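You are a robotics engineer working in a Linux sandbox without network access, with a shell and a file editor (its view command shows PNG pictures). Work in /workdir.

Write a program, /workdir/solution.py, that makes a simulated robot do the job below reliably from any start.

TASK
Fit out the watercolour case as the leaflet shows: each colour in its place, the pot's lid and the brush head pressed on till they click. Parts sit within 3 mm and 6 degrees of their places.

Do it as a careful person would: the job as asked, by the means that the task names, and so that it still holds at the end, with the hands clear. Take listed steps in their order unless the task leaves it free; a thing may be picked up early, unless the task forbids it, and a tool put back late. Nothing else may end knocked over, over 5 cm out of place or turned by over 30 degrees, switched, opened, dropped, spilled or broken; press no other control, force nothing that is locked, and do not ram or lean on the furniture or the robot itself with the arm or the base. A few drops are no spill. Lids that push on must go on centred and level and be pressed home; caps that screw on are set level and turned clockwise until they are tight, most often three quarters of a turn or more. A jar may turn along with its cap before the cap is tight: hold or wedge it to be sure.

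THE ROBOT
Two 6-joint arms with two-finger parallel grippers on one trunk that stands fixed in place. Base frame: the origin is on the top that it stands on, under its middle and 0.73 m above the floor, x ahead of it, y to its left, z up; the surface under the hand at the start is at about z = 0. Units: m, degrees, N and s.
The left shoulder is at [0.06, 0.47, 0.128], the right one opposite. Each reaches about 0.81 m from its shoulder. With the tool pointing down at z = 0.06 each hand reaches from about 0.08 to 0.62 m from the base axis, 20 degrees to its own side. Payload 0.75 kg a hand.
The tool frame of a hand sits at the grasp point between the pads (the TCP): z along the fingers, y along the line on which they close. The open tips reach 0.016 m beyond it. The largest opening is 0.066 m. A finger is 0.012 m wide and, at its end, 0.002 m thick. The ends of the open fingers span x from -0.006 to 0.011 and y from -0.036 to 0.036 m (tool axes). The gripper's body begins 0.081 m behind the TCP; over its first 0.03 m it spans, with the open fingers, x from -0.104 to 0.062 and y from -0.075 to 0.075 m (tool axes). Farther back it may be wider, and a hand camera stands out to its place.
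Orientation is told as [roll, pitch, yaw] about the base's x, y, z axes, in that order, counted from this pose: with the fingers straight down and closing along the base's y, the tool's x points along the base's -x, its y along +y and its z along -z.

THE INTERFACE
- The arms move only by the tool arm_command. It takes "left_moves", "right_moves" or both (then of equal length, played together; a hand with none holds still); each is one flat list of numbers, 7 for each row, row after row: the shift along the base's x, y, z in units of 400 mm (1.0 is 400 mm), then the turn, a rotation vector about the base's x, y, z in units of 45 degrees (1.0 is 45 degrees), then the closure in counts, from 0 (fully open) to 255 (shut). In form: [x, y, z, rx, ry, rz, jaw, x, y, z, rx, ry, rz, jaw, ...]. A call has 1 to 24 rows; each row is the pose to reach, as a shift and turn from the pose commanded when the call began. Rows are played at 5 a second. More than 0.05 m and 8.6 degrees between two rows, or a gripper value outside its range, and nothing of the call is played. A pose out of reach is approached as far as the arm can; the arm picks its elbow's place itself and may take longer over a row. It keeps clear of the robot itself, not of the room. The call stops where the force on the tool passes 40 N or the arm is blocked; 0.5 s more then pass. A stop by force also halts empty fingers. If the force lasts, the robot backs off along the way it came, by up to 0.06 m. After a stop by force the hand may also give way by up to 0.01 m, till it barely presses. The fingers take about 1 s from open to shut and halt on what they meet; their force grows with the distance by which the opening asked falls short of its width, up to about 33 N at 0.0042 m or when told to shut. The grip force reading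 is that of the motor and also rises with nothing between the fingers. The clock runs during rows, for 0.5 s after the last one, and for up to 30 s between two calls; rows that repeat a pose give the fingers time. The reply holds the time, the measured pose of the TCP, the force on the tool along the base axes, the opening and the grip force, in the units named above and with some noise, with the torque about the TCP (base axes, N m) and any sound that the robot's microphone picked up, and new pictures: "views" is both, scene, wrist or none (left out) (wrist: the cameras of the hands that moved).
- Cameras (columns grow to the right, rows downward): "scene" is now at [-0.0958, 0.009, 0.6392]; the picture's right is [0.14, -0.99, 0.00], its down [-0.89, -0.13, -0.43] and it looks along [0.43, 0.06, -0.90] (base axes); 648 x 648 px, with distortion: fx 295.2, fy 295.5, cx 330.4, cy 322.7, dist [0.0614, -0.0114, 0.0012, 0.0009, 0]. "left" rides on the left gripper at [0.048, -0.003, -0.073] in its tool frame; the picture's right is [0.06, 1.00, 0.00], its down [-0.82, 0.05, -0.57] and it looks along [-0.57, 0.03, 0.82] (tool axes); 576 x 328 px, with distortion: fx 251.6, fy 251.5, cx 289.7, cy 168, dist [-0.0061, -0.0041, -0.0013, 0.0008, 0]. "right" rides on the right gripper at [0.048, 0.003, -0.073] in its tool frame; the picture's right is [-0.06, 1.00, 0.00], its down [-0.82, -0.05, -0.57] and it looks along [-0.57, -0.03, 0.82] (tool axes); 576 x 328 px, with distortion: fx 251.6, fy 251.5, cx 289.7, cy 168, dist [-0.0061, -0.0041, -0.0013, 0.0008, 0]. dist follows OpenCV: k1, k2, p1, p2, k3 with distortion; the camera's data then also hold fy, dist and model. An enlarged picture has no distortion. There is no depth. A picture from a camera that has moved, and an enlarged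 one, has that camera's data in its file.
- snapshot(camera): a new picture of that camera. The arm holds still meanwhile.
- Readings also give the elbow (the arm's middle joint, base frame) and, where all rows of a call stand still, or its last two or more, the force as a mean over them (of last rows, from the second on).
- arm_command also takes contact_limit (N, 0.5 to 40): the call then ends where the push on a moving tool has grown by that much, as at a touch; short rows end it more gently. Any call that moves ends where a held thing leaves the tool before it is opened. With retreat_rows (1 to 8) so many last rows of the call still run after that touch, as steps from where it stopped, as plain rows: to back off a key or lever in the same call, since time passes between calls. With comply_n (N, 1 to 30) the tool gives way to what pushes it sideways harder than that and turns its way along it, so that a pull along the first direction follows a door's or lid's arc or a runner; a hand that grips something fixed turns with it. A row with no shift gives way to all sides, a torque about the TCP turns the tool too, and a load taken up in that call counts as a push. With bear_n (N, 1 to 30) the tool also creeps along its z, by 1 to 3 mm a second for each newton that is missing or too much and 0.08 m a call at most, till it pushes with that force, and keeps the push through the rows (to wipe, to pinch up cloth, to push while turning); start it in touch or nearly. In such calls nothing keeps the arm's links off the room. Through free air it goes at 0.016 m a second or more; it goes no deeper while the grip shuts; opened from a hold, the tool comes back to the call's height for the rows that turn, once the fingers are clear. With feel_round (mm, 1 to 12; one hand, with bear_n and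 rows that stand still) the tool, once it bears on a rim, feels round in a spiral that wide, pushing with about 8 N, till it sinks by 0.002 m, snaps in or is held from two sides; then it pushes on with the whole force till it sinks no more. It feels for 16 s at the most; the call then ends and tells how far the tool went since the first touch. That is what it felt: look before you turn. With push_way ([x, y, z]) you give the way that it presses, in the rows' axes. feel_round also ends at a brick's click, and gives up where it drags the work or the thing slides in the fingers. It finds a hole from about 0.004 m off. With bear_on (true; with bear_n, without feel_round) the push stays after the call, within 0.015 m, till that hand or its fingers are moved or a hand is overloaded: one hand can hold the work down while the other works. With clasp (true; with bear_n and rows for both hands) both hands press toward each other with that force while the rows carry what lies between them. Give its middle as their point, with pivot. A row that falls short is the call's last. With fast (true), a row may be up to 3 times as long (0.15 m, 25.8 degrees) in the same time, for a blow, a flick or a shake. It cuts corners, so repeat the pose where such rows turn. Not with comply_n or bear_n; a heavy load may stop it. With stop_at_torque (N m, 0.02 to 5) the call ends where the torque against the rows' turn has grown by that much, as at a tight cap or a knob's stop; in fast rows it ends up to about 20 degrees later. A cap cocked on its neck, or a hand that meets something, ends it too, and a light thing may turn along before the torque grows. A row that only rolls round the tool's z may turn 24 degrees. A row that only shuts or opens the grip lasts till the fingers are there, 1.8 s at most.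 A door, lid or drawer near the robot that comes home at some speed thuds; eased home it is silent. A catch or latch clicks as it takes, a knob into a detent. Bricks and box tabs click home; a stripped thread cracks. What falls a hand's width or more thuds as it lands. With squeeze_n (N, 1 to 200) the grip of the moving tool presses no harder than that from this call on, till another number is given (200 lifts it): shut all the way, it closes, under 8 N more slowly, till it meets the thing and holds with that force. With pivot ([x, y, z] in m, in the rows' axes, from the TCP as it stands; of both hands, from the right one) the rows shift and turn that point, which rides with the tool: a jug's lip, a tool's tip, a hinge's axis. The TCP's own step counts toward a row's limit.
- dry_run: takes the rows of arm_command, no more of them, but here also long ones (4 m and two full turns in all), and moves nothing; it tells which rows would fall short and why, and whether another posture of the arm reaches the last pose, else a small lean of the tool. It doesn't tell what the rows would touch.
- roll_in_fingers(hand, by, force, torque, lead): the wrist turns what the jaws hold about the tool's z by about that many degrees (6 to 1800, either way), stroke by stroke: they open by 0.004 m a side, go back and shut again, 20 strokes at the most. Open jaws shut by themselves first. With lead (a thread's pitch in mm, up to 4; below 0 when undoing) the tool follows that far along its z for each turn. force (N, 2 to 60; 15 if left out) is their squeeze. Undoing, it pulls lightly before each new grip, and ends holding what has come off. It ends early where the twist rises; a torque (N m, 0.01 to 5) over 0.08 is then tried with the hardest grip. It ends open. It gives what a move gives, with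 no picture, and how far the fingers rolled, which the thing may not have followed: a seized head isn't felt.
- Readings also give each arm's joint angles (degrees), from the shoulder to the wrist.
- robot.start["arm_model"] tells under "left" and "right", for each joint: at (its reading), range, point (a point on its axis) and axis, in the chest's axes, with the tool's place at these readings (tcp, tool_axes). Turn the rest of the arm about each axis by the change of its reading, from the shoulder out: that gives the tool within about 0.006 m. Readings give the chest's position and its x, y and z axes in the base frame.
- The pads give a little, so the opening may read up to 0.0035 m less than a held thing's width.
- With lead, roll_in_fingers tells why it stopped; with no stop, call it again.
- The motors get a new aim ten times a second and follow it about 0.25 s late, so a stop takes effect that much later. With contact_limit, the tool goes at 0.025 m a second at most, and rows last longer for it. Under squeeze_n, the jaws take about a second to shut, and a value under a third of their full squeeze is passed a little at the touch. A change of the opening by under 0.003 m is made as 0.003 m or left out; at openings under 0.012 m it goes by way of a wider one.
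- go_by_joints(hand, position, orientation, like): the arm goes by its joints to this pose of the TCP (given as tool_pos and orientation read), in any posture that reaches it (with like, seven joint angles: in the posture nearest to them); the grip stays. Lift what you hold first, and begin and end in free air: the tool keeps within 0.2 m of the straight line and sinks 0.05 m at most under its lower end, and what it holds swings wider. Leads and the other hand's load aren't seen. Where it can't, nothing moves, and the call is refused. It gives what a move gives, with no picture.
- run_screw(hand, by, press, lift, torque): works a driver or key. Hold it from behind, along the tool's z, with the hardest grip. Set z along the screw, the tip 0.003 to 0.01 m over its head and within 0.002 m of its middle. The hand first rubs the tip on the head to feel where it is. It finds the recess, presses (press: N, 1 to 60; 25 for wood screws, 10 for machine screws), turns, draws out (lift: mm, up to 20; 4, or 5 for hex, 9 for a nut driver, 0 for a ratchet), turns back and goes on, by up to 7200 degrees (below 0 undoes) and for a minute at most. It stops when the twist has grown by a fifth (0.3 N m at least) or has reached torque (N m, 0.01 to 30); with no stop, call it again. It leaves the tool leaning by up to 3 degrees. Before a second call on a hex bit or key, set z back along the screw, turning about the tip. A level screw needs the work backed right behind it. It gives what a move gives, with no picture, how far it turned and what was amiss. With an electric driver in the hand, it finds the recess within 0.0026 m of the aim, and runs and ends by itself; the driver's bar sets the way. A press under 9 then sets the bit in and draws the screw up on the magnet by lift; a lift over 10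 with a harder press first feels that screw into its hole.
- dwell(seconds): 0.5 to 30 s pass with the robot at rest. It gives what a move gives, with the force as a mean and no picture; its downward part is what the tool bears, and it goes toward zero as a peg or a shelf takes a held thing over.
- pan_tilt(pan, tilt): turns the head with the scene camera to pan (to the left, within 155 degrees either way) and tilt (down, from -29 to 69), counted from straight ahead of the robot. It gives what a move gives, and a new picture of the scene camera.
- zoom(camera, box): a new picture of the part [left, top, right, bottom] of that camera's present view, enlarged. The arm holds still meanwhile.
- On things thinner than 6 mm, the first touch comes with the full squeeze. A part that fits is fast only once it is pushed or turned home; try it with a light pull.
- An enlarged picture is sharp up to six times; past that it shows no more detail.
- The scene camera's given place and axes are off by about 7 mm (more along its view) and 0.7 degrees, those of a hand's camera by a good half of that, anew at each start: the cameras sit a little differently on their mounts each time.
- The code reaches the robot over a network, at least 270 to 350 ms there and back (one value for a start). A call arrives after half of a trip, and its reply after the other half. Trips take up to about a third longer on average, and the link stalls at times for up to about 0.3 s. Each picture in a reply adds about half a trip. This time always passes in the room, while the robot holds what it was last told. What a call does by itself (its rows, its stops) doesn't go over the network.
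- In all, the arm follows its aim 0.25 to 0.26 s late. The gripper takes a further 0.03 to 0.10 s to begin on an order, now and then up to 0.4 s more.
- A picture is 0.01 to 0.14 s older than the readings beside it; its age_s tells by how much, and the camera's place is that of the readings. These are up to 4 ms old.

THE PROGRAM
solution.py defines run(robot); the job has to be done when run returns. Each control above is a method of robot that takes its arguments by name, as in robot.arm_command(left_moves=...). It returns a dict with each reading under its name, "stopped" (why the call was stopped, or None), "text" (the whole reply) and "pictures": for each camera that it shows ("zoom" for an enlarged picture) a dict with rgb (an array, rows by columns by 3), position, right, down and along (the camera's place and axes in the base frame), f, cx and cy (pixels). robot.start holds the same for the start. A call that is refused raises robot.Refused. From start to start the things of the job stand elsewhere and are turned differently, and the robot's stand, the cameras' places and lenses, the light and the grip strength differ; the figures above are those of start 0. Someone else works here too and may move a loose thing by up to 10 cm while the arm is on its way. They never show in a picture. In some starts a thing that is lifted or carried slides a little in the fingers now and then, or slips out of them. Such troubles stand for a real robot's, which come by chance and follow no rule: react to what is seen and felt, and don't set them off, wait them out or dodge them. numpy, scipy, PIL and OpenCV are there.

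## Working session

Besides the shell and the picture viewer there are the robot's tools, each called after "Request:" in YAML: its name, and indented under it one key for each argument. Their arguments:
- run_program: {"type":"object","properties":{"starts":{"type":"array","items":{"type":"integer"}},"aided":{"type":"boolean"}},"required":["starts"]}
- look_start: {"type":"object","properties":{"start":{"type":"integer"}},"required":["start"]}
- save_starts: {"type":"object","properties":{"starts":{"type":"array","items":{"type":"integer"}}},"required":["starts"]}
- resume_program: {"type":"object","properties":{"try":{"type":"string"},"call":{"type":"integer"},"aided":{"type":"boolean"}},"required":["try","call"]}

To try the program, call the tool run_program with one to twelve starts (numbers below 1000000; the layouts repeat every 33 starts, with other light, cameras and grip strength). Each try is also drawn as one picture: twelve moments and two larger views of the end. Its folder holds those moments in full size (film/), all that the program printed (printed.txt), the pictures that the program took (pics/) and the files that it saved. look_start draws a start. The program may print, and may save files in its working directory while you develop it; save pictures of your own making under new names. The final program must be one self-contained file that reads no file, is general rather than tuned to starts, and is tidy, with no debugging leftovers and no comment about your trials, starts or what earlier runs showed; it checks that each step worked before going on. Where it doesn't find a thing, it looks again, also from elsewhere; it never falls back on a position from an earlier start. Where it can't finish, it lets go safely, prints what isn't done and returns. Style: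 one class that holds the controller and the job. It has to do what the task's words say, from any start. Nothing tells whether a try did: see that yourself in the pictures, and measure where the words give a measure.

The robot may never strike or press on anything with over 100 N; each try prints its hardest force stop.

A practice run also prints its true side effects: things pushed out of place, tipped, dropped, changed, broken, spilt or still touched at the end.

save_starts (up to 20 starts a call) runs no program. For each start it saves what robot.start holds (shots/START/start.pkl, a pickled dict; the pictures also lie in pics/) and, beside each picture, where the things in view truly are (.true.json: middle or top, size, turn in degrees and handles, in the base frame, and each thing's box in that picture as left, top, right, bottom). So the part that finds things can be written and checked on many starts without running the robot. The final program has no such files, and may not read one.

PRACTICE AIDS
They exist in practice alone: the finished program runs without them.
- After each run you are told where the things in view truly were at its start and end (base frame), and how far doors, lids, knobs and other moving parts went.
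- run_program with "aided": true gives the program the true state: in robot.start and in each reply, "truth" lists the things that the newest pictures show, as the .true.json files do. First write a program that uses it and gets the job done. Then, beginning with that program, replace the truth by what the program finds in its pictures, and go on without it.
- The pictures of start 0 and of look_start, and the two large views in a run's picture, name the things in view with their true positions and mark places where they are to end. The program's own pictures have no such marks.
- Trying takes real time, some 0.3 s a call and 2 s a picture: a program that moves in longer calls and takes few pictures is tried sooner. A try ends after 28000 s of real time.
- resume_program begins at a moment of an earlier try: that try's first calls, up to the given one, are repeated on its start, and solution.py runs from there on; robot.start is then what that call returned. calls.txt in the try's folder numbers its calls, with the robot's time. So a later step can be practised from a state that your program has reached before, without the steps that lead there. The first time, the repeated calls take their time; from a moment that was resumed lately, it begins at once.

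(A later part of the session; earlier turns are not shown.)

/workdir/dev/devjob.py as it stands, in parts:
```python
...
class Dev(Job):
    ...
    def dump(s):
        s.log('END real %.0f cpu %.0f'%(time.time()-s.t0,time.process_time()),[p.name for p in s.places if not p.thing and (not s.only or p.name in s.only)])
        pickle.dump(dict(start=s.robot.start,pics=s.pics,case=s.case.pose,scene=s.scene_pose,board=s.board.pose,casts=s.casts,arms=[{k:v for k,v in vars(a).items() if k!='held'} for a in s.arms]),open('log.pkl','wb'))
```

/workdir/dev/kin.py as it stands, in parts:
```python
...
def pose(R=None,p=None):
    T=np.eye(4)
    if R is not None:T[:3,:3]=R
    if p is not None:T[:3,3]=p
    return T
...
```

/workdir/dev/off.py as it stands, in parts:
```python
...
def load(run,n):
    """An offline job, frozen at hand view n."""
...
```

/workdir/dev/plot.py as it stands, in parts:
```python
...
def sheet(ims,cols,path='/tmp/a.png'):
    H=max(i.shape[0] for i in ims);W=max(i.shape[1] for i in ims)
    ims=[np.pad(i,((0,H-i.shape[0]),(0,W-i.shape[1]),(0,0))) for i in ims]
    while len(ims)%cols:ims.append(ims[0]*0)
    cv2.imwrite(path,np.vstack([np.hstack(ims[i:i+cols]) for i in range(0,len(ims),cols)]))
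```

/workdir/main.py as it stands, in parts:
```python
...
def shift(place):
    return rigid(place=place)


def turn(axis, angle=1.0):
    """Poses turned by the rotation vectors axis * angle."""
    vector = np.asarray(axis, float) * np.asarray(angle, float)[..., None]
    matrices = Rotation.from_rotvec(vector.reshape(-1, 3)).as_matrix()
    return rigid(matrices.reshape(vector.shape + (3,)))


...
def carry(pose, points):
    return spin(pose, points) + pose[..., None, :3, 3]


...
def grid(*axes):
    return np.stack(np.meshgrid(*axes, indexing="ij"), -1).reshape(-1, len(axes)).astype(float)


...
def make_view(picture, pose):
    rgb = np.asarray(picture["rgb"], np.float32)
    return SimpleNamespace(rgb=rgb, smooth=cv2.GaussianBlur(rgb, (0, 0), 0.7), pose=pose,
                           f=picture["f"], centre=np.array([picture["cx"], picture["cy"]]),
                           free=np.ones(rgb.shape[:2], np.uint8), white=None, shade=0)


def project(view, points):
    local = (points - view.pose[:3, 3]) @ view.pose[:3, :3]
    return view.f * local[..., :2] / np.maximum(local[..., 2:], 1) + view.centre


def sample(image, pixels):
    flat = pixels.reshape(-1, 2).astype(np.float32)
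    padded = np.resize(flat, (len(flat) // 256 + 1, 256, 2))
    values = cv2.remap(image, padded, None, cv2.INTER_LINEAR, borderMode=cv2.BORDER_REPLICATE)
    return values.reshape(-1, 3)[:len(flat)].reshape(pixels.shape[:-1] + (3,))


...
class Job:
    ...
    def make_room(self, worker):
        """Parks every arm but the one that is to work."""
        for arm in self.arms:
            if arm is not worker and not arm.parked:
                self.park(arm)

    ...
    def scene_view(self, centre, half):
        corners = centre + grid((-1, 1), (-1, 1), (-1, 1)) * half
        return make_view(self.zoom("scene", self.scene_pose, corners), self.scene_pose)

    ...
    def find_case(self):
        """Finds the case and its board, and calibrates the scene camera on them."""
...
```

View /tmp/a.png

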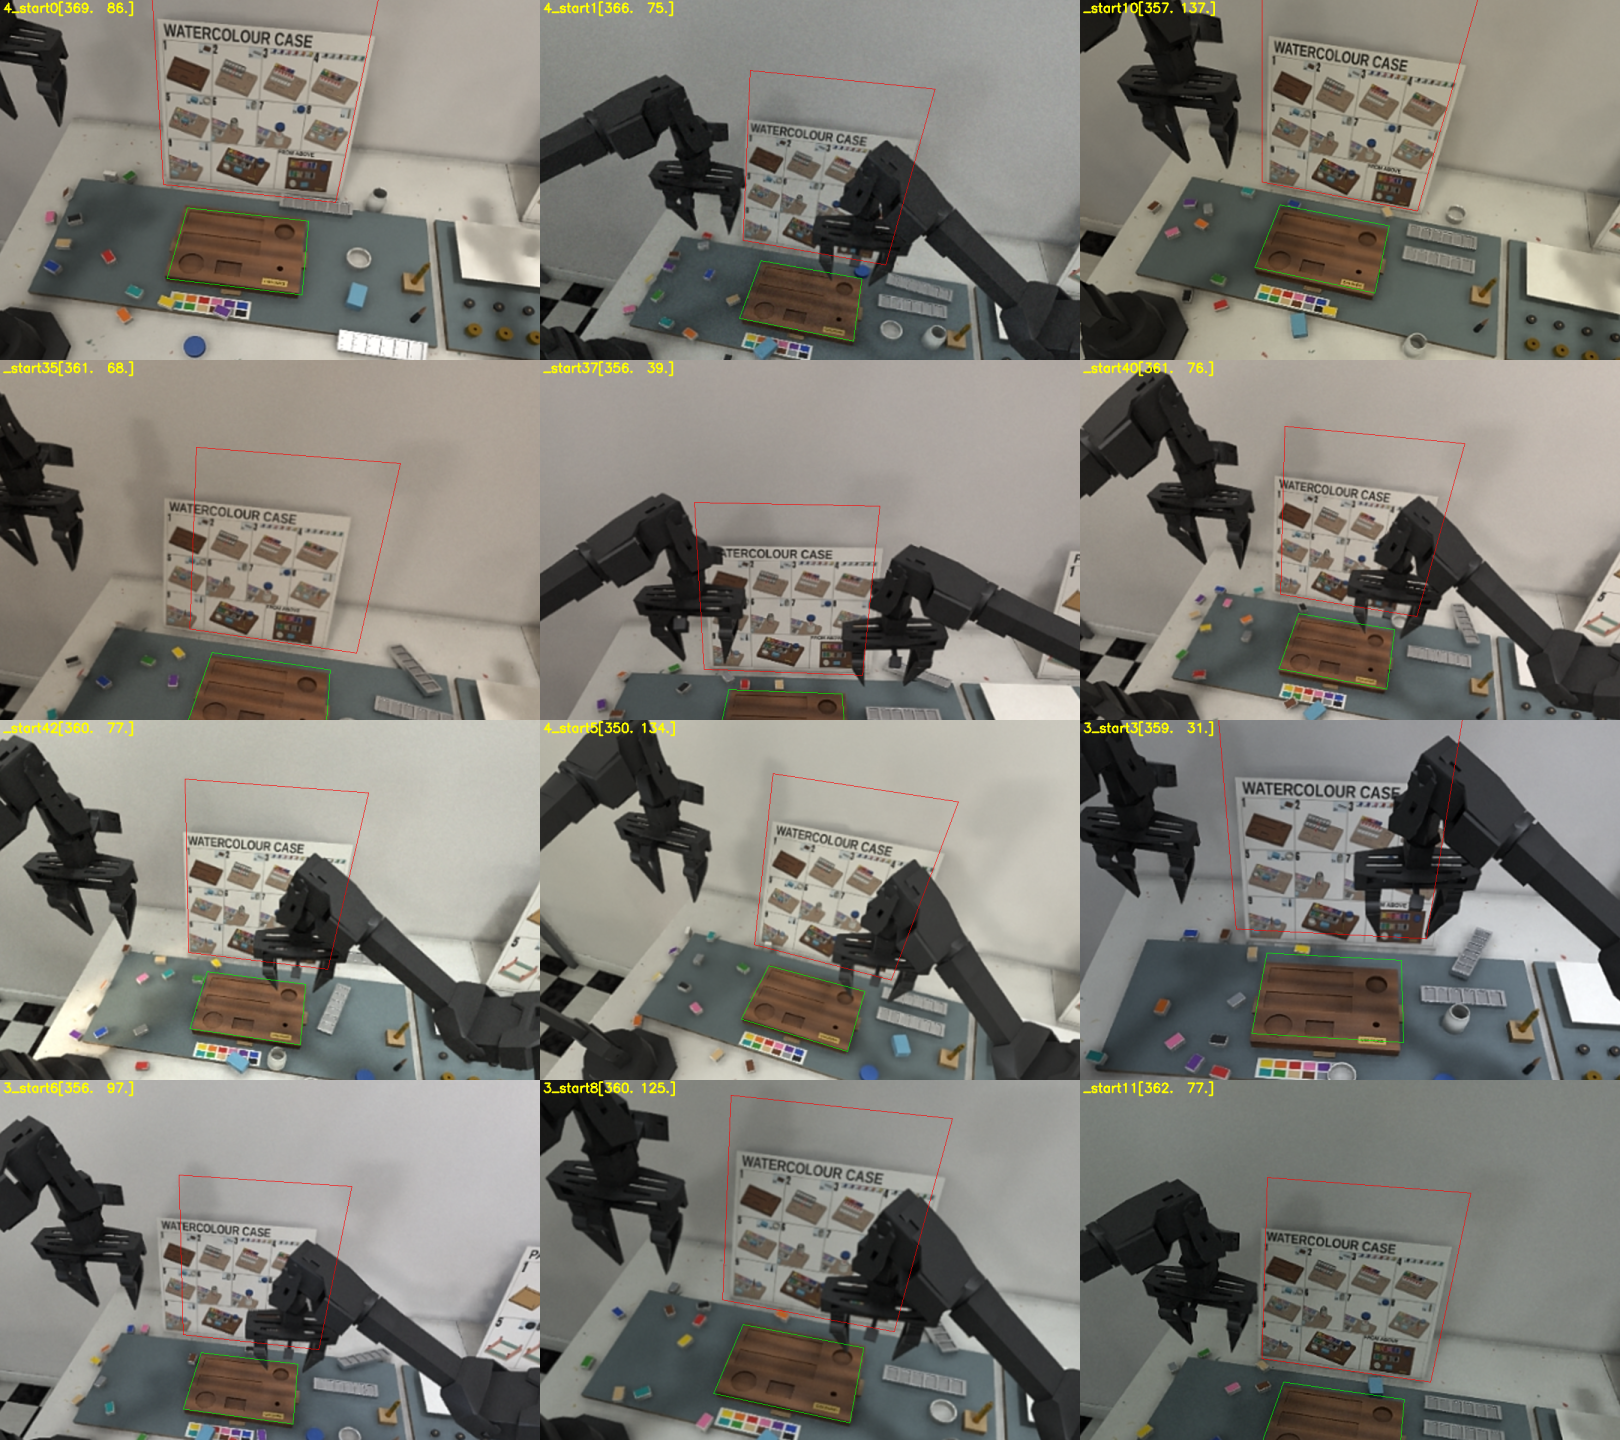

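```bash
cd /workdir; cat > solution.py <<'E'
import sys
sys.path.insert(0,'/workdir');sys.path.insert(0,'/workdir/dev')
from devjob import *
def run(robot):
    J=Dev(robot)
    J.make_room(None);J.find_case()
    foot=J.case.pose@shift(-26*Z)
    v=J.scene_view(carry(foot,np.array([[270,20,130.]]))[0],(100,330,150))
    w=J.scene_view(carry(foot,np.array([[0,-560,0.]]))[0],(300,200,0))
    pickle.dump(dict(case=J.case.pose,board=J.board.pose,views=[dict(rgb=u.rgb.astype(np.uint8),f=u.f,cx=u.centre[0],cy=u.centre[1],pose=u.pose) for u in(v,w)]),open('leaf.pkl','wb'))
E
```

```text
(no output)
```

Request:
run_program:
  starts: [66,67,68,69,70,71,72,73,74,75,76,77]
  aided: true

```text
start 66: the program ran to its end; ended at 12 s after 8 calls; force stops 0; side effects: none; picture: runs/035_start66/film.png
truly, at the start (base frame, m): pan carrier middle [0.512, -0.074, 0.018], turned -91.0 degrees; pan carrier middle [0.185, -0.22, 0.013], turned -91.0 degrees; yellow paint pan middle [0.213, 0.203, 0.019], turned 167.0 degrees; orange paint pan middle [0.177, 0.283, 0.007], turned 138.0 degrees; red paint pan middle [0.3, 0.349, 0.019], turned -47.0 degrees; pink paint pan middle [0.394, 0.52, 0.007], turned -74.0 degrees; purple paint pan middle [0.209, 0.091, 0.019], turned 162.0 degrees; blue paint pan middle [0.259, 0.456, 0.019], turned -21.0 degrees; teal paint pan middle [0.226, 0.272, 0.019], turned 163.0 degrees; green paint pan middle [0.545, 0.379, 0.007], turned 55.0 degrees; beige paint pan middle [0.32, 0.455, 0.019], turned 7.0 degrees; brown paint pan middle [0.464, 0.502, 0.014], turned -58.0 degrees; grey paint pan middle [0.539, 0.423, 0.01], turned 154.0 degrees; black paint pan middle [0.388, 0.455, 0.019], turned 28.0 degrees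; mixing dish middle [0.372, -0.171, 0.021], turned 10.0 degrees; blotting block middle [0.28, -0.168, 0.023], turned 167.0 degrees
truly, at the end (base frame, m): pan carrier middle [0.512, -0.074, 0.018], turned -91.0 degrees; pan carrier middle [0.185, -0.22, 0.013], turned -91.0 degrees; yellow paint pan middle [0.213, 0.203, 0.019], turned 167.0 degrees; orange paint pan middle [0.177, 0.283, 0.007], turned 138.0 degrees; red paint pan middle [0.3, 0.349, 0.019], turned -47.0 degrees; pink paint pan middle [0.394, 0.52, 0.007], turned -74.0 degrees; purple paint pan middle [0.209, 0.091, 0.019], turned 162.0 degrees; blue paint pan middle [0.259, 0.456, 0.019], turned -21.0 degrees; teal paint pan middle [0.226, 0.272, 0.019], turned 163.0 degrees; green paint pan middle [0.545, 0.379, 0.007], turned 55.0 degrees; beige paint pan middle [0.32, 0.455, 0.019], turned 7.0 degrees; brown paint pan middle [0.464, 0.502, 0.014], turned -58.0 degrees; grey paint pan middle [0.539, 0.423, 0.01], turned 154.0 degrees; black paint pan middle [0.388, 0.455, 0.019], turned 28.0 degrees; mixing dish middle [0.372, -0.171, 0.021], turned 10.0 degrees; blotting block middle [0.28, -0.168, 0.023], turned 167.0 degrees

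start 67: the program ran to its end; ended at 14 s after 8 calls; force stops 0; side effects: none; picture: runs/035_start67/film.png
truly, at the start (base frame, m): pan carrier middle [0.471, -0.199, 0.018], turned 82.0 degrees; pan carrier middle [0.405, -0.183, 0.018], turned -90.0 degrees; yellow paint pan middle [0.34, 0.5, 0.015], turned -145.0 degrees; orange paint pan middle [0.205, 0.328, 0.019], turned 159.0 degrees; red paint pan middle [0.539, 0.415, 0.007], turned 172.0 degrees; pink paint pan middle [0.242, 0.513, 0.007], turned 30.0 degrees; purple paint pan middle [0.389, 0.467, 0.019], turned 173.0 degrees; blue paint pan middle [0.389, 0.349, 0.019], turned -96.0 degrees; teal paint pan middle [0.221, 0.396, 0.019], turned 170.0 degrees; green paint pan middle [0.291, 0.453, 0.019], turned 76.0 degrees; beige paint pan middle [0.324, 0.26, 0.019], turned 42.0 degrees; brown paint pan middle [0.435, 0.471, 0.019], turned 10.0 degrees; grey paint pan middle [0.49, 0.406, 0.019], turned 25.0 degrees; black paint pan middle [0.163, 0.222, 0.007], turned 93.0 degrees; mixing dish middle [0.32, -0.135, 0.021], turned -169.0 degrees; blotting block middle [0.206, 0.141, 0.023], turned -31.0 degrees
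truly, at the end (base frame, m): pan carrier middle [0.471, -0.199, 0.018], turned 82.0 degrees; pan carrier middle [0.405, -0.183, 0.018], turned -90.0 degrees; yellow paint pan middle [0.34, 0.5, 0.015], turned -145.0 degrees; orange paint pan middle [0.205, 0.328, 0.019], turned 159.0 degrees; red paint pan middle [0.539, 0.415, 0.007], turned 172.0 degrees; pink paint pan middle [0.242, 0.513, 0.007], turned 30.0 degrees; purple paint pan middle [0.389, 0.467, 0.019], turned 173.0 degrees; blue paint pan middle [0.389, 0.349, 0.019], turned -96.0 degrees; teal paint pan middle [0.221, 0.396, 0.019], turned 170.0 degrees; green paint pan middle [0.291, 0.453, 0.019], turned 76.0 degrees; beige paint pan middle [0.324, 0.26, 0.019], turned 42.0 degrees; brown paint pan middle [0.435, 0.471, 0.019], turned 10.0 degrees; grey paint pan middle [0.49, 0.406, 0.019], turned 25.0 degrees; black paint pan middle [0.163, 0.222, 0.007], turned 93.0 degrees; mixing dish middle [0.32, -0.135, 0.021], turned -169.0 degrees; blotting block middle [0.206, 0.141, 0.023], turned -31.0 degrees

start 68: the program ran to its end; ended at 9 s after 8 calls; force stops 0; side effects: none; picture: runs/035_start68/film.png
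truly, at the start (base frame, m): pan carrier middle [0.522, -0.249, 0.018], turned 26.0 degrees; pan carrier middle [0.391, -0.242, 0.018], turned -98.0 degrees; yellow paint pan middle [0.457, 0.3, 0.019], turned -40.0 degrees; orange paint pan middle [0.525, 0.485, 0.017], turned -108.0 degrees; red paint pan middle [0.356, 0.498, 0.015], turned -180.0 degrees; pink paint pan middle [0.187, 0.346, 0.013], turned 114.0 degrees; purple paint pan middle [0.372, 0.285, 0.019], turned -78.0 degrees; blue paint pan middle [0.34, 0.438, 0.019], turned 152.0 degrees; teal paint pan middle [0.242, 0.514, 0.007], turned 128.0 degrees; green paint pan middle [0.418, 0.362, 0.019], turned -16.0 degrees; beige paint pan middle [0.209, 0.085, 0.019], turned 9.0 degrees; brown paint pan middle [0.202, 0.206, 0.019], turned 28.0 degrees; grey paint pan middle [0.159, 0.264, 0.007], turned -117.0 degrees; black paint pan middle [0.393, 0.546, 0.007], turned -142.0 degrees; mixing dish middle [0.32, -0.104, 0.021], turned -147.0 degrees; blotting block middle [0.176, -0.162, 0.017], turned -167.0 degrees
truly, at the end (base frame, m): pan carrier middle [0.522, -0.249, 0.018], turned 26.0 degrees; pan carrier middle [0.391, -0.242, 0.018], turned -98.0 degrees; yellow paint pan middle [0.457, 0.3, 0.019], turned -40.0 degrees; orange paint pan middle [0.525, 0.485, 0.017], turned -108.0 degrees; red paint pan middle [0.356, 0.498, 0.015], turned -180.0 degrees; pink paint pan middle [0.187, 0.346, 0.013], turned 114.0 degrees; purple paint pan middle [0.372, 0.285, 0.019], turned -78.0 degrees; blue paint pan middle [0.34, 0.438, 0.019], turned 152.0 degrees; teal paint pan middle [0.242, 0.514, 0.007], turned 128.0 degrees; green paint pan middle [0.418, 0.362, 0.019], turned -16.0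 degrees; beige paint pan middle [0.209, 0.085, 0.019], turned 9.0 degrees; brown paint pan middle [0.202, 0.206, 0.019], turned 28.0 degrees; grey paint pan middle [0.159, 0.264, 0.007], turned -117.0 degrees; black paint pan middle [0.393, 0.546, 0.007], turned -142.0 degrees; mixing dish middle [0.32, -0.104, 0.021], turned -147.0 degrees; blotting block middle [0.176, -0.162, 0.017], turned -167.0 degrees

start 69: the program ran to its end; ended at 13 s after 8 calls; force stops 0; side effects: none; picture: runs/035_start69/film.png
truly, at the start (base frame, m): pan carrier middle [0.531, -0.268, 0.017], turned -27.0 degrees; pan carrier middle [0.405, -0.233, 0.018], turned -90.0 degrees; yellow paint pan middle [0.504, 0.097, 0.019], turned 173.0 degrees; orange paint pan middle [0.336, 0.353, 0.019], turned 82.0 degrees; red paint pan middle [0.204, 0.212, 0.019], turned -15.0 degrees; pink paint pan middle [0.261, 0.308, 0.019], turned -131.0 degrees; purple paint pan middle [0.22, 0.261, 0.019], turned -113.0 degrees; blue paint pan middle [0.544, 0.35, 0.007], turned -2.0 degrees; teal paint pan middle [0.219, 0.441, 0.019], turned -10.0 degrees; green paint pan middle [0.164, 0.338, 0.007], turned -161.0 degrees; beige paint pan middle [0.487, 0.201, 0.019], turned 95.0 degrees; brown paint pan middle [0.547, 0.274, 0.007], turned -96.0 degrees; grey paint pan middle [0.363, 0.212, 0.019], turned -133.0 degrees; black paint pan middle [0.27, 0.228, 0.019], turned 176.0 degrees; mixing dish middle [0.211, -0.002, 0.021], turned 158.0 degrees; blotting block middle [0.18, -0.285, 0.017], turned -74.0 degrees
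truly, at the end (base frame, m): pan carrier middle [0.531, -0.268, 0.017], turned -27.0 degrees; pan carrier middle [0.405, -0.233, 0.018], turned -90.0 degrees; yellow paint pan middle [0.504, 0.097, 0.019], turned 173.0 degrees; orange paint pan middle [0.336, 0.353, 0.019], turned 82.0 degrees; red paint pan middle [0.204, 0.212, 0.019], turned -15.0 degrees; pink paint pan middle [0.261, 0.308, 0.019], turned -131.0 degrees; purple paint pan middle [0.22, 0.261, 0.019], turned -113.0 degrees; blue paint pan middle [0.544, 0.35, 0.007], turned -2.0 degrees; teal paint pan middle [0.219, 0.441, 0.019], turned -10.0 degrees; green paint pan middle [0.164, 0.338, 0.007], turned -161.0 degrees; beige paint pan middle [0.487, 0.201, 0.019], turned 95.0 degrees; brown paint pan middle [0.547, 0.274, 0.007], turned -96.0 degrees; grey paint pan middle [0.363, 0.212, 0.019], turned -133.0 degrees; black paint pan middle [0.27, 0.228, 0.019], turned 176.0 degrees; mixing dish middle [0.211, -0.002, 0.021], turned 158.0 degrees; blotting block middle [0.18, -0.285, 0.017], turned -74.0 degrees

start 70: the program ran to its end; ended at 13 s after 8 calls; force stops 0; side effects: none; picture: runs/035_start70/film.png
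truly, at the start (base frame, m): pan carrier middle [0.543, -0.291, 0.015], turned 59.0 degrees; pan carrier middle [0.405, -0.233, 0.018], turned -90.0 degrees; yellow paint pan middle [0.176, 0.021, 0.007], turned 174.0 degrees; orange paint pan middle [0.506, 0.459, 0.012], turned -35.0 degrees; red paint pan middle [0.481, 0.139, 0.019], turned -85.0 degrees; pink paint pan middle [0.188, 0.265, 0.014], turned 75.0 degrees; purple paint pan middle [0.413, 0.478, 0.007], turned 114.0 degrees; blue paint pan middle [0.267, 0.313, 0.019], turned -164.0 degrees; teal paint pan middle [0.216, 0.149, 0.019], turned -60.0 degrees; green paint pan middle [0.541, 0.335, 0.007], turned -145.0 degrees; beige paint pan middle [0.484, 0.054, 0.019], turned 98.0 degrees; brown paint pan middle [0.379, 0.422, 0.019], turned -1.0 degrees; grey paint pan middle [0.505, 0.185, 0.019], turned -49.0 degrees; black paint pan middle [0.465, 0.288, 0.019], turned 58.0 degrees; mixing dish middle [0.205, -0.073, 0.021], turned -20.0 degrees; blotting block middle [0.239, -0.214, 0.023], turned 135.0 degrees
truly, at the end (base frame, m): pan carrier middle [0.543, -0.291, 0.015], turned 59.0 degrees; pan carrier middle [0.405, -0.233, 0.018], turned -90.0 degrees; yellow paint pan middle [0.176, 0.021, 0.007], turned 174.0 degrees; orange paint pan middle [0.506, 0.459, 0.012], turned -35.0 degrees; red paint pan middle [0.481, 0.139, 0.019], turned -85.0 degrees; pink paint pan middle [0.188, 0.265, 0.014], turned 75.0 degrees; purple paint pan middle [0.413, 0.478, 0.007], turned 114.0 degrees; blue paint pan middle [0.267, 0.313, 0.019], turned -164.0 degrees; teal paint pan middle [0.216, 0.149, 0.019], turned -60.0 degrees; green paint pan middle [0.541, 0.335, 0.007], turned -145.0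 degrees; beige paint pan middle [0.484, 0.054, 0.019], turned 98.0 degrees; brown paint pan middle [0.379, 0.422, 0.019], turned -1.0 degrees; grey paint pan middle [0.505, 0.185, 0.019], turned -49.0 degrees; black paint pan middle [0.465, 0.288, 0.019], turned 58.0 degrees; mixing dish middle [0.205, -0.073, 0.021], turned -20.0 degrees; blotting block middle [0.239, -0.214, 0.023], turned 135.0 degrees

start 71: the program ran to its end; ended at 9 s after 8 calls; force stops 0; side effects: none; picture: runs/035_start71/film.png
truly, at the start (base frame, m): pan carrier middle [0.475, -0.133, 0.018], turned -90.0 degrees; pan carrier middle [0.405, -0.133, 0.018], turned -90.0 degrees; yellow paint pan middle [0.321, 0.549, 0.015], turned 42.0 degrees; orange paint pan middle [0.179, 0.524, 0.007], turned 116.0 degrees; red paint pan middle [0.535, 0.302, 0.016], turned 98.0 degrees; pink paint pan middle [0.26, 0.396, 0.019], turned -31.0 degrees; purple paint pan middle [0.426, 0.559, 0.012], turned -162.0 degrees; blue paint pan middle [0.514, 0.562, 0.01], turned 134.0 degrees; teal paint pan middle [0.514, 0.48, 0.019], turned -79.0 degrees; green paint pan middle [0.429, 0.337, 0.019], turned -18.0 degrees; beige paint pan middle [0.161, 0.289, 0.007], turned -109.0 degrees; brown paint pan middle [0.16, 0.203, 0.007], turned -55.0 degrees; grey paint pan middle [0.418, 0.472, 0.019], turned 96.0 degrees; black paint pan middle [0.313, 0.46, 0.019], turned -9.0 degrees; mixing dish middle [0.156, -0.065, 0.009], turned -51.0 degrees; blotting block middle [0.327, -0.121, 0.023], turned -157.0 degrees
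truly, at the end (base frame, m): pan carrier middle [0.475, -0.133, 0.018], turned -90.0 degrees; pan carrier middle [0.405, -0.133, 0.018], turned -90.0 degrees; yellow paint pan middle [0.321, 0.549, 0.015], turned 42.0 degrees; orange paint pan middle [0.179, 0.524, 0.007], turned 116.0 degrees; red paint pan middle [0.535, 0.302, 0.016], turned 98.0 degrees; pink paint pan middle [0.26, 0.396, 0.019], turned -31.0 degrees; purple paint pan middle [0.426, 0.559, 0.012], turned -162.0 degrees; blue paint pan middle [0.514, 0.562, 0.01], turned 134.0 degrees; teal paint pan middle [0.514, 0.48, 0.019], turned -79.0 degrees; green paint pan middle [0.429, 0.337, 0.019], turned -18.0 degrees; beige paint pan middle [0.161, 0.289, 0.007], turned -109.0 degrees; brown paint pan middle [0.16, 0.203, 0.007], turned -55.0 degrees; grey paint pan middle [0.418, 0.472, 0.019], turned 96.0 degrees; black paint pan middle [0.313, 0.46, 0.019], turned -9.0 degrees; mixing dish middle [0.156, -0.065, 0.009], turned -51.0 degrees; blotting block middle [0.327, -0.121, 0.023], turned -157.0 degrees

start 72: the program ran to its end; ended at 12 s after 8 calls; force stops 0; side effects: none; picture: runs/035_start72/film.png
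truly, at the start (base frame, m): pan carrier middle [0.521, -0.241, 0.018], turned 120.0 degrees; pan carrier middle [0.405, -0.183, 0.018], turned -90.0 degrees; yellow paint pan middle [0.399, 0.521, 0.007], turned -18.0 degrees; orange paint pan middle [0.443, 0.505, 0.013], turned 22.0 degrees; red paint pan middle [0.201, 0.079, 0.019], turned -19.0 degrees; pink paint pan middle [0.548, 0.426, 0.007], turned -84.0 degrees; purple paint pan middle [0.228, 0.018, 0.019], turned 102.0 degrees; blue paint pan middle [0.54, 0.47, 0.007], turned -76.0 degrees; teal paint pan middle [0.248, 0.408, 0.019], turned 117.0 degrees; green paint pan middle [0.179, 0.304, 0.007], turned 77.0 degrees; beige paint pan middle [0.265, 0.51, 0.007], turned 67.0 degrees; brown paint pan middle [0.442, 0.243, 0.019], turned 89.0 degrees; grey paint pan middle [0.323, 0.468, 0.019], turned 77.0 degrees; black paint pan middle [0.501, 0.085, 0.019], turned 1.0 degrees; mixing dish middle [0.255, -0.188, 0.021], turned -121.0 degrees; blotting block middle [0.206, 0.15, 0.023], turned 167.0 degrees
truly, at the end (base frame, m): pan carrier middle [0.521, -0.241, 0.018], turned 120.0 degrees; pan carrier middle [0.405, -0.183, 0.018], turned -90.0 degrees; yellow paint pan middle [0.399, 0.521, 0.007], turned -18.0 degrees; orange paint pan middle [0.443, 0.505, 0.013], turned 22.0 degrees; red paint pan middle [0.201, 0.079, 0.019], turned -19.0 degrees; pink paint pan middle [0.548, 0.426, 0.007], turned -84.0 degrees; purple paint pan middle [0.228, 0.018, 0.019], turned 102.0 degrees; blue paint pan middle [0.54, 0.47, 0.007], turned -76.0 degrees; teal paint pan middle [0.248, 0.408, 0.019], turned 117.0 degrees; green paint pan middle [0.179, 0.304, 0.007], turned 77.0 degrees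; beige paint pan middle [0.265, 0.51, 0.007], turned 67.0 degrees; brown paint pan middle [0.442, 0.243, 0.019], turned 89.0 degrees; grey paint pan middle [0.323, 0.468, 0.019], turned 77.0 degrees; black paint pan middle [0.501, 0.085, 0.019], turned 1.0 degrees; mixing dish middle [0.255, -0.188, 0.021], turned -121.0 degrees; blotting block middle [0.206, 0.15, 0.023], turned 167.0 degrees

start 73: the program ran to its end; ended at 12 s after 8 calls; force stops 0; side effects: none; picture: runs/035_start73/film.png
truly, at the start (base frame, m): pan carrier middle [0.543, -0.255, 0.015], turned -169.0 degrees; pan carrier middle [0.405, -0.183, 0.018], turned -90.0 degrees; yellow paint pan middle [0.366, 0.464, 0.019], turned -154.0 degrees; orange paint pan middle [0.42, 0.362, 0.019], turned -136.0 degrees; red paint pan middle [0.219, 0.417, 0.019], turned 17.0 degrees; pink paint pan middle [0.47, 0.44, 0.019], turned -89.0 degrees; purple paint pan middle [0.479, 0.537, 0.007], turned 77.0 degrees; blue paint pan middle [0.519, 0.484, 0.019], turned -5.0 degrees; teal paint pan middle [0.553, 0.374, 0.007], turned -145.0 degrees; green paint pan middle [0.266, 0.489, 0.019], turned -111.0 degrees; beige paint pan middle [0.416, 0.526, 0.007], turned -138.0 degrees; brown paint pan middle [0.193, 0.168, 0.015], turned -135.0 degrees; grey paint pan middle [0.364, 0.342, 0.019], turned -93.0 degrees; black paint pan middle [0.499, 0.215, 0.019], turned -54.0 degrees; mixing dish middle [0.5, -0.072, 0.021], turned 89.0 degrees; blotting block middle [0.181, 0.104, 0.018], turned 141.0 degrees
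truly, at the end (base frame, m): pan carrier middle [0.543, -0.255, 0.015], turned -169.0 degrees; pan carrier middle [0.405, -0.183, 0.018], turned -90.0 degrees; yellow paint pan middle [0.366, 0.464, 0.019], turned -154.0 degrees; orange paint pan middle [0.42, 0.362, 0.019], turned -136.0 degrees; red paint pan middle [0.219, 0.417, 0.019], turned 17.0 degrees; pink paint pan middle [0.47, 0.44, 0.019], turned -89.0 degrees; purple paint pan middle [0.479, 0.537, 0.007], turned 77.0 degrees; blue paint pan middle [0.519, 0.484, 0.019], turned -5.0 degrees; teal paint pan middle [0.553, 0.374, 0.007], turned -145.0 degrees; green paint pan middle [0.266, 0.489, 0.019], turned -111.0 degrees; beige paint pan middle [0.416, 0.526, 0.007], turned -138.0 degrees; brown paint pan middle [0.193, 0.168, 0.015], turned -135.0 degrees; grey paint pan middle [0.364, 0.342, 0.019], turned -93.0 degrees; black paint pan middle [0.499, 0.215, 0.019], turned -54.0 degrees; mixing dish middle [0.5, -0.072, 0.021], turned 89.0 degrees; blotting block middle [0.181, 0.104, 0.018], turned 141.0 degrees

start 74: the program ran to its end; ended at 13 s after 8 calls; force stops 0; side effects: none; picture: runs/035_start74/film.png
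truly, at the start (base frame, m): pan carrier middle [0.569, -0.148, 0.014], turned 25.0 degrees; pan carrier middle [0.405, -0.133, 0.018], turned -90.0 degrees; yellow paint pan middle [0.38, 0.384, 0.019], turned -112.0 degrees; orange paint pan middle [0.509, 0.197, 0.019], turned 163.0 degrees; red paint pan middle [0.445, 0.376, 0.019], turned -97.0 degrees; pink paint pan middle [0.201, 0.268, 0.019], turned 75.0 degrees; purple paint pan middle [0.158, 0.012, 0.007], turned 158.0 degrees; blue paint pan middle [0.431, 0.58, 0.007], turned 150.0 degrees; teal paint pan middle [0.231, 0.414, 0.019], turned 40.0 degrees; green paint pan middle [0.28, 0.573, 0.007], turned -88.0 degrees; beige paint pan middle [0.217, 0.459, 0.019], turned 107.0 degrees; brown paint pan middle [0.457, 0.455, 0.019], turned -51.0 degrees; grey paint pan middle [0.545, 0.488, 0.007], turned 89.0 degrees; black paint pan middle [0.492, 0.384, 0.019], turned 29.0 degrees; mixing dish middle [0.336, -0.172, 0.021], turned 127.0 degrees; blotting block middle [0.185, 0.143, 0.019], turned 153.0 degrees
truly, at the end (base frame, m): pan carrier middle [0.569, -0.148, 0.014], turned 25.0 degrees; pan carrier middle [0.405, -0.133, 0.018], turned -90.0 degrees; yellow paint pan middle [0.38, 0.384, 0.019], turned -112.0 degrees; orange paint pan middle [0.509, 0.197, 0.019], turned 163.0 degrees; red paint pan middle [0.445, 0.376, 0.019], turned -97.0 degrees; pink paint pan middle [0.201, 0.268, 0.019], turned 75.0 degrees; purple paint pan middle [0.158, 0.012, 0.007], turned 158.0 degrees; blue paint pan middle [0.431, 0.58, 0.007], turned 150.0 degrees; teal paint pan middle [0.231, 0.414, 0.019], turned 40.0 degrees; green paint pan middle [0.28, 0.573, 0.007], turned -88.0 degrees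; beige paint pan middle [0.217, 0.459, 0.019], turned 107.0 degrees; brown paint pan middle [0.457, 0.455, 0.019], turned -51.0 degrees; grey paint pan middle [0.545, 0.488, 0.007], turned 89.0 degrees; black paint pan middle [0.492, 0.384, 0.019], turned 29.0 degrees; mixing dish middle [0.336, -0.172, 0.021], turned 127.0 degrees; blotting block middle [0.185, 0.143, 0.019], turned 153.0 degrees

start 75: the program ran to its end; ended at 10 s after 8 calls; force stops 0; side effects: none; picture: runs/035_start75/film.png
truly, at the start (base frame, m): pan carrier middle [0.61, -0.215, 0.006], turned -89.0 degrees; pan carrier middle [0.4, -0.133, 0.018], turned -17.0 degrees; yellow paint pan middle [0.503, 0.208, 0.019], turned 135.0 degrees; orange paint pan middle [0.377, 0.499, 0.015], turned 49.0 degrees; red paint pan middle [0.16, 0.317, 0.007], turned 11.0 degrees; pink paint pan middle [0.415, 0.401, 0.019], turned 54.0 degrees; purple paint pan middle [0.215, 0.514, 0.007], turned -20.0 degrees; blue paint pan middle [0.226, 0.444, 0.019], turned 47.0 degrees; teal paint pan middle [0.442, 0.334, 0.019], turned -130.0 degrees; green paint pan middle [0.438, 0.245, 0.019], turned 179.0 degrees; beige paint pan middle [0.493, 0.373, 0.019], turned -170.0 degrees; brown paint pan middle [0.518, 0.489, 0.019], turned -85.0 degrees; grey paint pan middle [0.25, 0.348, 0.019], turned 42.0 degrees; black paint pan middle [0.296, 0.509, 0.01], turned 111.0 degrees; mixing dish middle [0.168, -0.088, 0.009], turned 161.0 degrees; blotting block middle [0.201, 0.089, 0.023], turned -119.0 degrees
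truly, at the end (base frame, m): pan carrier middle [0.61, -0.215, 0.006], turned -89.0 degrees; pan carrier middle [0.4, -0.133, 0.018], turned -17.0 degrees; yellow paint pan middle [0.503, 0.208, 0.019], turned 135.0 degrees; orange paint pan middle [0.377, 0.499, 0.015], turned 49.0 degrees; red paint pan middle [0.16, 0.317, 0.007], turned 11.0 degrees; pink paint pan middle [0.415, 0.401, 0.019], turned 54.0 degrees; purple paint pan middle [0.215, 0.514, 0.007], turned -20.0 degrees; blue paint pan middle [0.226, 0.444, 0.019], turned 47.0 degrees; teal paint pan middle [0.442, 0.334, 0.019], turned -130.0 degrees; green paint pan middle [0.438, 0.245, 0.019], turned 179.0 degrees; beige paint pan middle [0.493, 0.373, 0.019], turned -170.0 degrees; brown paint pan middle [0.518, 0.489, 0.019], turned -85.0 degrees; grey paint pan middle [0.25, 0.348, 0.019], turned 42.0 degrees; black paint pan middle [0.296, 0.509, 0.01], turned 111.0 degrees; mixing dish middle [0.168, -0.088, 0.009], turned 161.0 degrees; blotting block middle [0.201, 0.089, 0.023], turned -119.0 degrees

start 76: the program ran to its end; ended at 13 s after 8 calls; force stops 0; side effects: none; picture: runs/035_start76/film.png
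truly, at the start (base frame, m): pan carrier middle [0.475, -0.133, 0.018], turned -90.0 degrees; pan carrier middle [0.405, -0.133, 0.018], turned -90.0 degrees; yellow paint pan middle [0.211, 0.081, 0.019], turned 3.0 degrees; orange paint pan middle [0.365, 0.443, 0.019], turned -17.0 degrees; red paint pan middle [0.171, 0.319, 0.007], turned 36.0 degrees; pink paint pan middle [0.323, 0.501, 0.019], turned 44.0 degrees; purple paint pan middle [0.421, 0.499, 0.019], turned 11.0 degrees; blue paint pan middle [0.483, 0.242, 0.019], turned -7.0 degrees; teal paint pan middle [0.495, 0.371, 0.019], turned 174.0 degrees; green paint pan middle [0.226, 0.343, 0.019], turned 172.0 degrees; beige paint pan middle [0.518, 0.008, 0.019], turned 126.0 degrees; brown paint pan middle [0.397, 0.594, 0.007], turned -107.0 degrees; grey paint pan middle [0.415, 0.447, 0.019], turned -63.0 degrees; black paint pan middle [0.174, 0.4, 0.007], turned 103.0 degrees; mixing dish middle [0.566, -0.163, 0.009], turned -97.0 degrees; blotting block middle [0.166, 0.137, 0.011], turned -157.0 degrees
truly, at the end (base frame, m): pan carrier middle [0.475, -0.133, 0.018], turned -90.0 degrees; pan carrier middle [0.405, -0.133, 0.018], turned -90.0 degrees; yellow paint pan middle [0.211, 0.081, 0.019], turned 3.0 degrees; orange paint pan middle [0.365, 0.443, 0.019], turned -17.0 degrees; red paint pan middle [0.171, 0.319, 0.007], turned 36.0 degrees; pink paint pan middle [0.323, 0.501, 0.019], turned 44.0 degrees; purple paint pan middle [0.421, 0.499, 0.019], turned 11.0 degrees; blue paint pan middle [0.483, 0.242, 0.019], turned -7.0 degrees; teal paint pan middle [0.495, 0.371, 0.019], turned 174.0 degrees; green paint pan middle [0.226, 0.343, 0.019], turned 172.0 degrees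; beige paint pan middle [0.518, 0.008, 0.019], turned 126.0 degrees; brown paint pan middle [0.397, 0.594, 0.007], turned -107.0 degrees; grey paint pan middle [0.415, 0.447, 0.019], turned -63.0 degrees; black paint pan middle [0.174, 0.4, 0.007], turned 103.0 degrees; mixing dish middle [0.566, -0.163, 0.009], turned -97.0 degrees; blotting block middle [0.166, 0.137, 0.011], turned -157.0 degrees

start 77: the program ran to its end; ended at 13 s after 8 calls; force stops 0; side effects: none; picture: runs/035_start77/film.png
truly, at the start (base frame, m): pan carrier middle [0.475, -0.183, 0.018], turned -90.0 degrees; pan carrier middle [0.405, -0.183, 0.018], turned -90.0 degrees; yellow paint pan middle [0.28, 0.478, 0.019], turned -115.0 degrees; orange paint pan middle [0.24, 0.418, 0.019], turned 42.0 degrees; red paint pan middle [0.184, 0.39, 0.007], turned 177.0 degrees; pink paint pan middle [0.433, 0.338, 0.019], turned 47.0 degrees; purple paint pan middle [0.16, 0.044, 0.007], turned 156.0 degrees; blue paint pan middle [0.281, 0.316, 0.019], turned 143.0 degrees; teal paint pan middle [0.165, 0.171, 0.007], turned 105.0 degrees; green paint pan middle [0.541, 0.457, 0.007], turned -129.0 degrees; beige paint pan middle [0.516, 0.292, 0.019], turned -36.0 degrees; brown paint pan middle [0.451, 0.27, 0.019], turned 43.0 degrees; grey paint pan middle [0.479, 0.513, 0.007], turned -45.0 degrees; black paint pan middle [0.231, 0.509, 0.007], turned -103.0 degrees; mixing dish middle [0.162, -0.134, 0.009], turned 179.0 degrees; blotting block middle [0.495, 0.013, 0.023], turned -169.0 degrees
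truly, at the end (base frame, m): pan carrier middle [0.475, -0.183, 0.018], turned -90.0 degrees; pan carrier middle [0.405, -0.183, 0.018], turned -90.0 degrees; yellow paint pan middle [0.28, 0.478, 0.019], turned -115.0 degrees; orange paint pan middle [0.24, 0.418, 0.019], turned 42.0 degrees; red paint pan middle [0.184, 0.39, 0.007], turned 177.0 degrees; pink paint pan middle [0.433, 0.338, 0.019], turned 47.0 degrees; purple paint pan middle [0.16, 0.044, 0.007], turned 156.0 degrees; blue paint pan middle [0.281, 0.316, 0.019], turned 143.0 degrees; teal paint pan middle [0.165, 0.171, 0.007], turned 105.0 degrees; green paint pan middle [0.541, 0.457, 0.007], turned -129.0 degrees; beige paint pan middle [0.516, 0.292, 0.019], turned -36.0 degrees; brown paint pan middle [0.451, 0.27, 0.019], turned 43.0 degrees; grey paint pan middle [0.479, 0.513, 0.007], turned -45.0 degrees; black paint pan middle [0.231, 0.509, 0.007], turned -103.0 degrees; mixing dish middle [0.162, -0.134, 0.009], turned 179.0 degrees; blotting block middle [0.495, 0.013, 0.023], turned -169.0 degrees
```

```bash
cd /workdir/dev; cat > t15.py <<'E'
from off import *
ims=[]
for r in sorted(glob.glob('../runs/035_*')):
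    L=pickle.load(open(r+'/leaf.pkl','rb'));p=L['views'][0];v=make_view(p,p['pose'])
    foot=L['case']@shift(-26*Z);plane=foot@shift((195,12,0))@turn(Y,30*DEG)
    g=grid(np.arange(380,-40,-1.3),np.arange(340,-340,-1.3));pts=carry(plane,np.column_stack([0*g[:,0],g[:,1],g[:,0]]))
    im=sample(v.rgb,project(v,pts)).reshape(len(np.arange(380,-40,-1.3)),-1,3)[...,::-1].clip(0,255).astype(np.uint8).copy()
    cv2.putText(im,r[-8:],(5,20),0,.7,(0,255,255),2);ims.append(im)
    print(r[-7:],gap(L['board'],L['case'])[[0,1]].round(),(gap(L['case'],np.eye(4))[5]/DEG).round(1),v.pose[:3,3].round())
sheet(ims,3)
E
python3 t15.py
```

```text
start66 [ 2. -1.] 0.0 [-88.  10. 650.]
start67 [ 1. -1.] -0.3 [-88.  10. 648.]
start68 [ 1. -1.] 0.7 [-88.  10. 649.]
start69 [ 1. -1.] -0.5 [-87.  10. 640.]
start70 [ 1. -1.] 0.2 [-88.  10. 660.]
start71 [ 1. -1.] -0.0 [-88.  10. 653.]
start72 [ 1. -1.] 0.1 [-88.  10. 653.]
start73 [ 1. -1.] -0.1 [-88.  10. 652.]
start74 [ 1. -1.] -0.3 [-87.  11. 648.]
start75 [-0. -1.] -0.6 [-88.  10. 657.]
start76 [ 1. -1.] -0.3 [-87.  10. 651.]
start77 [ 1. -1.] -0.6 [-87.  10. 641.]
```

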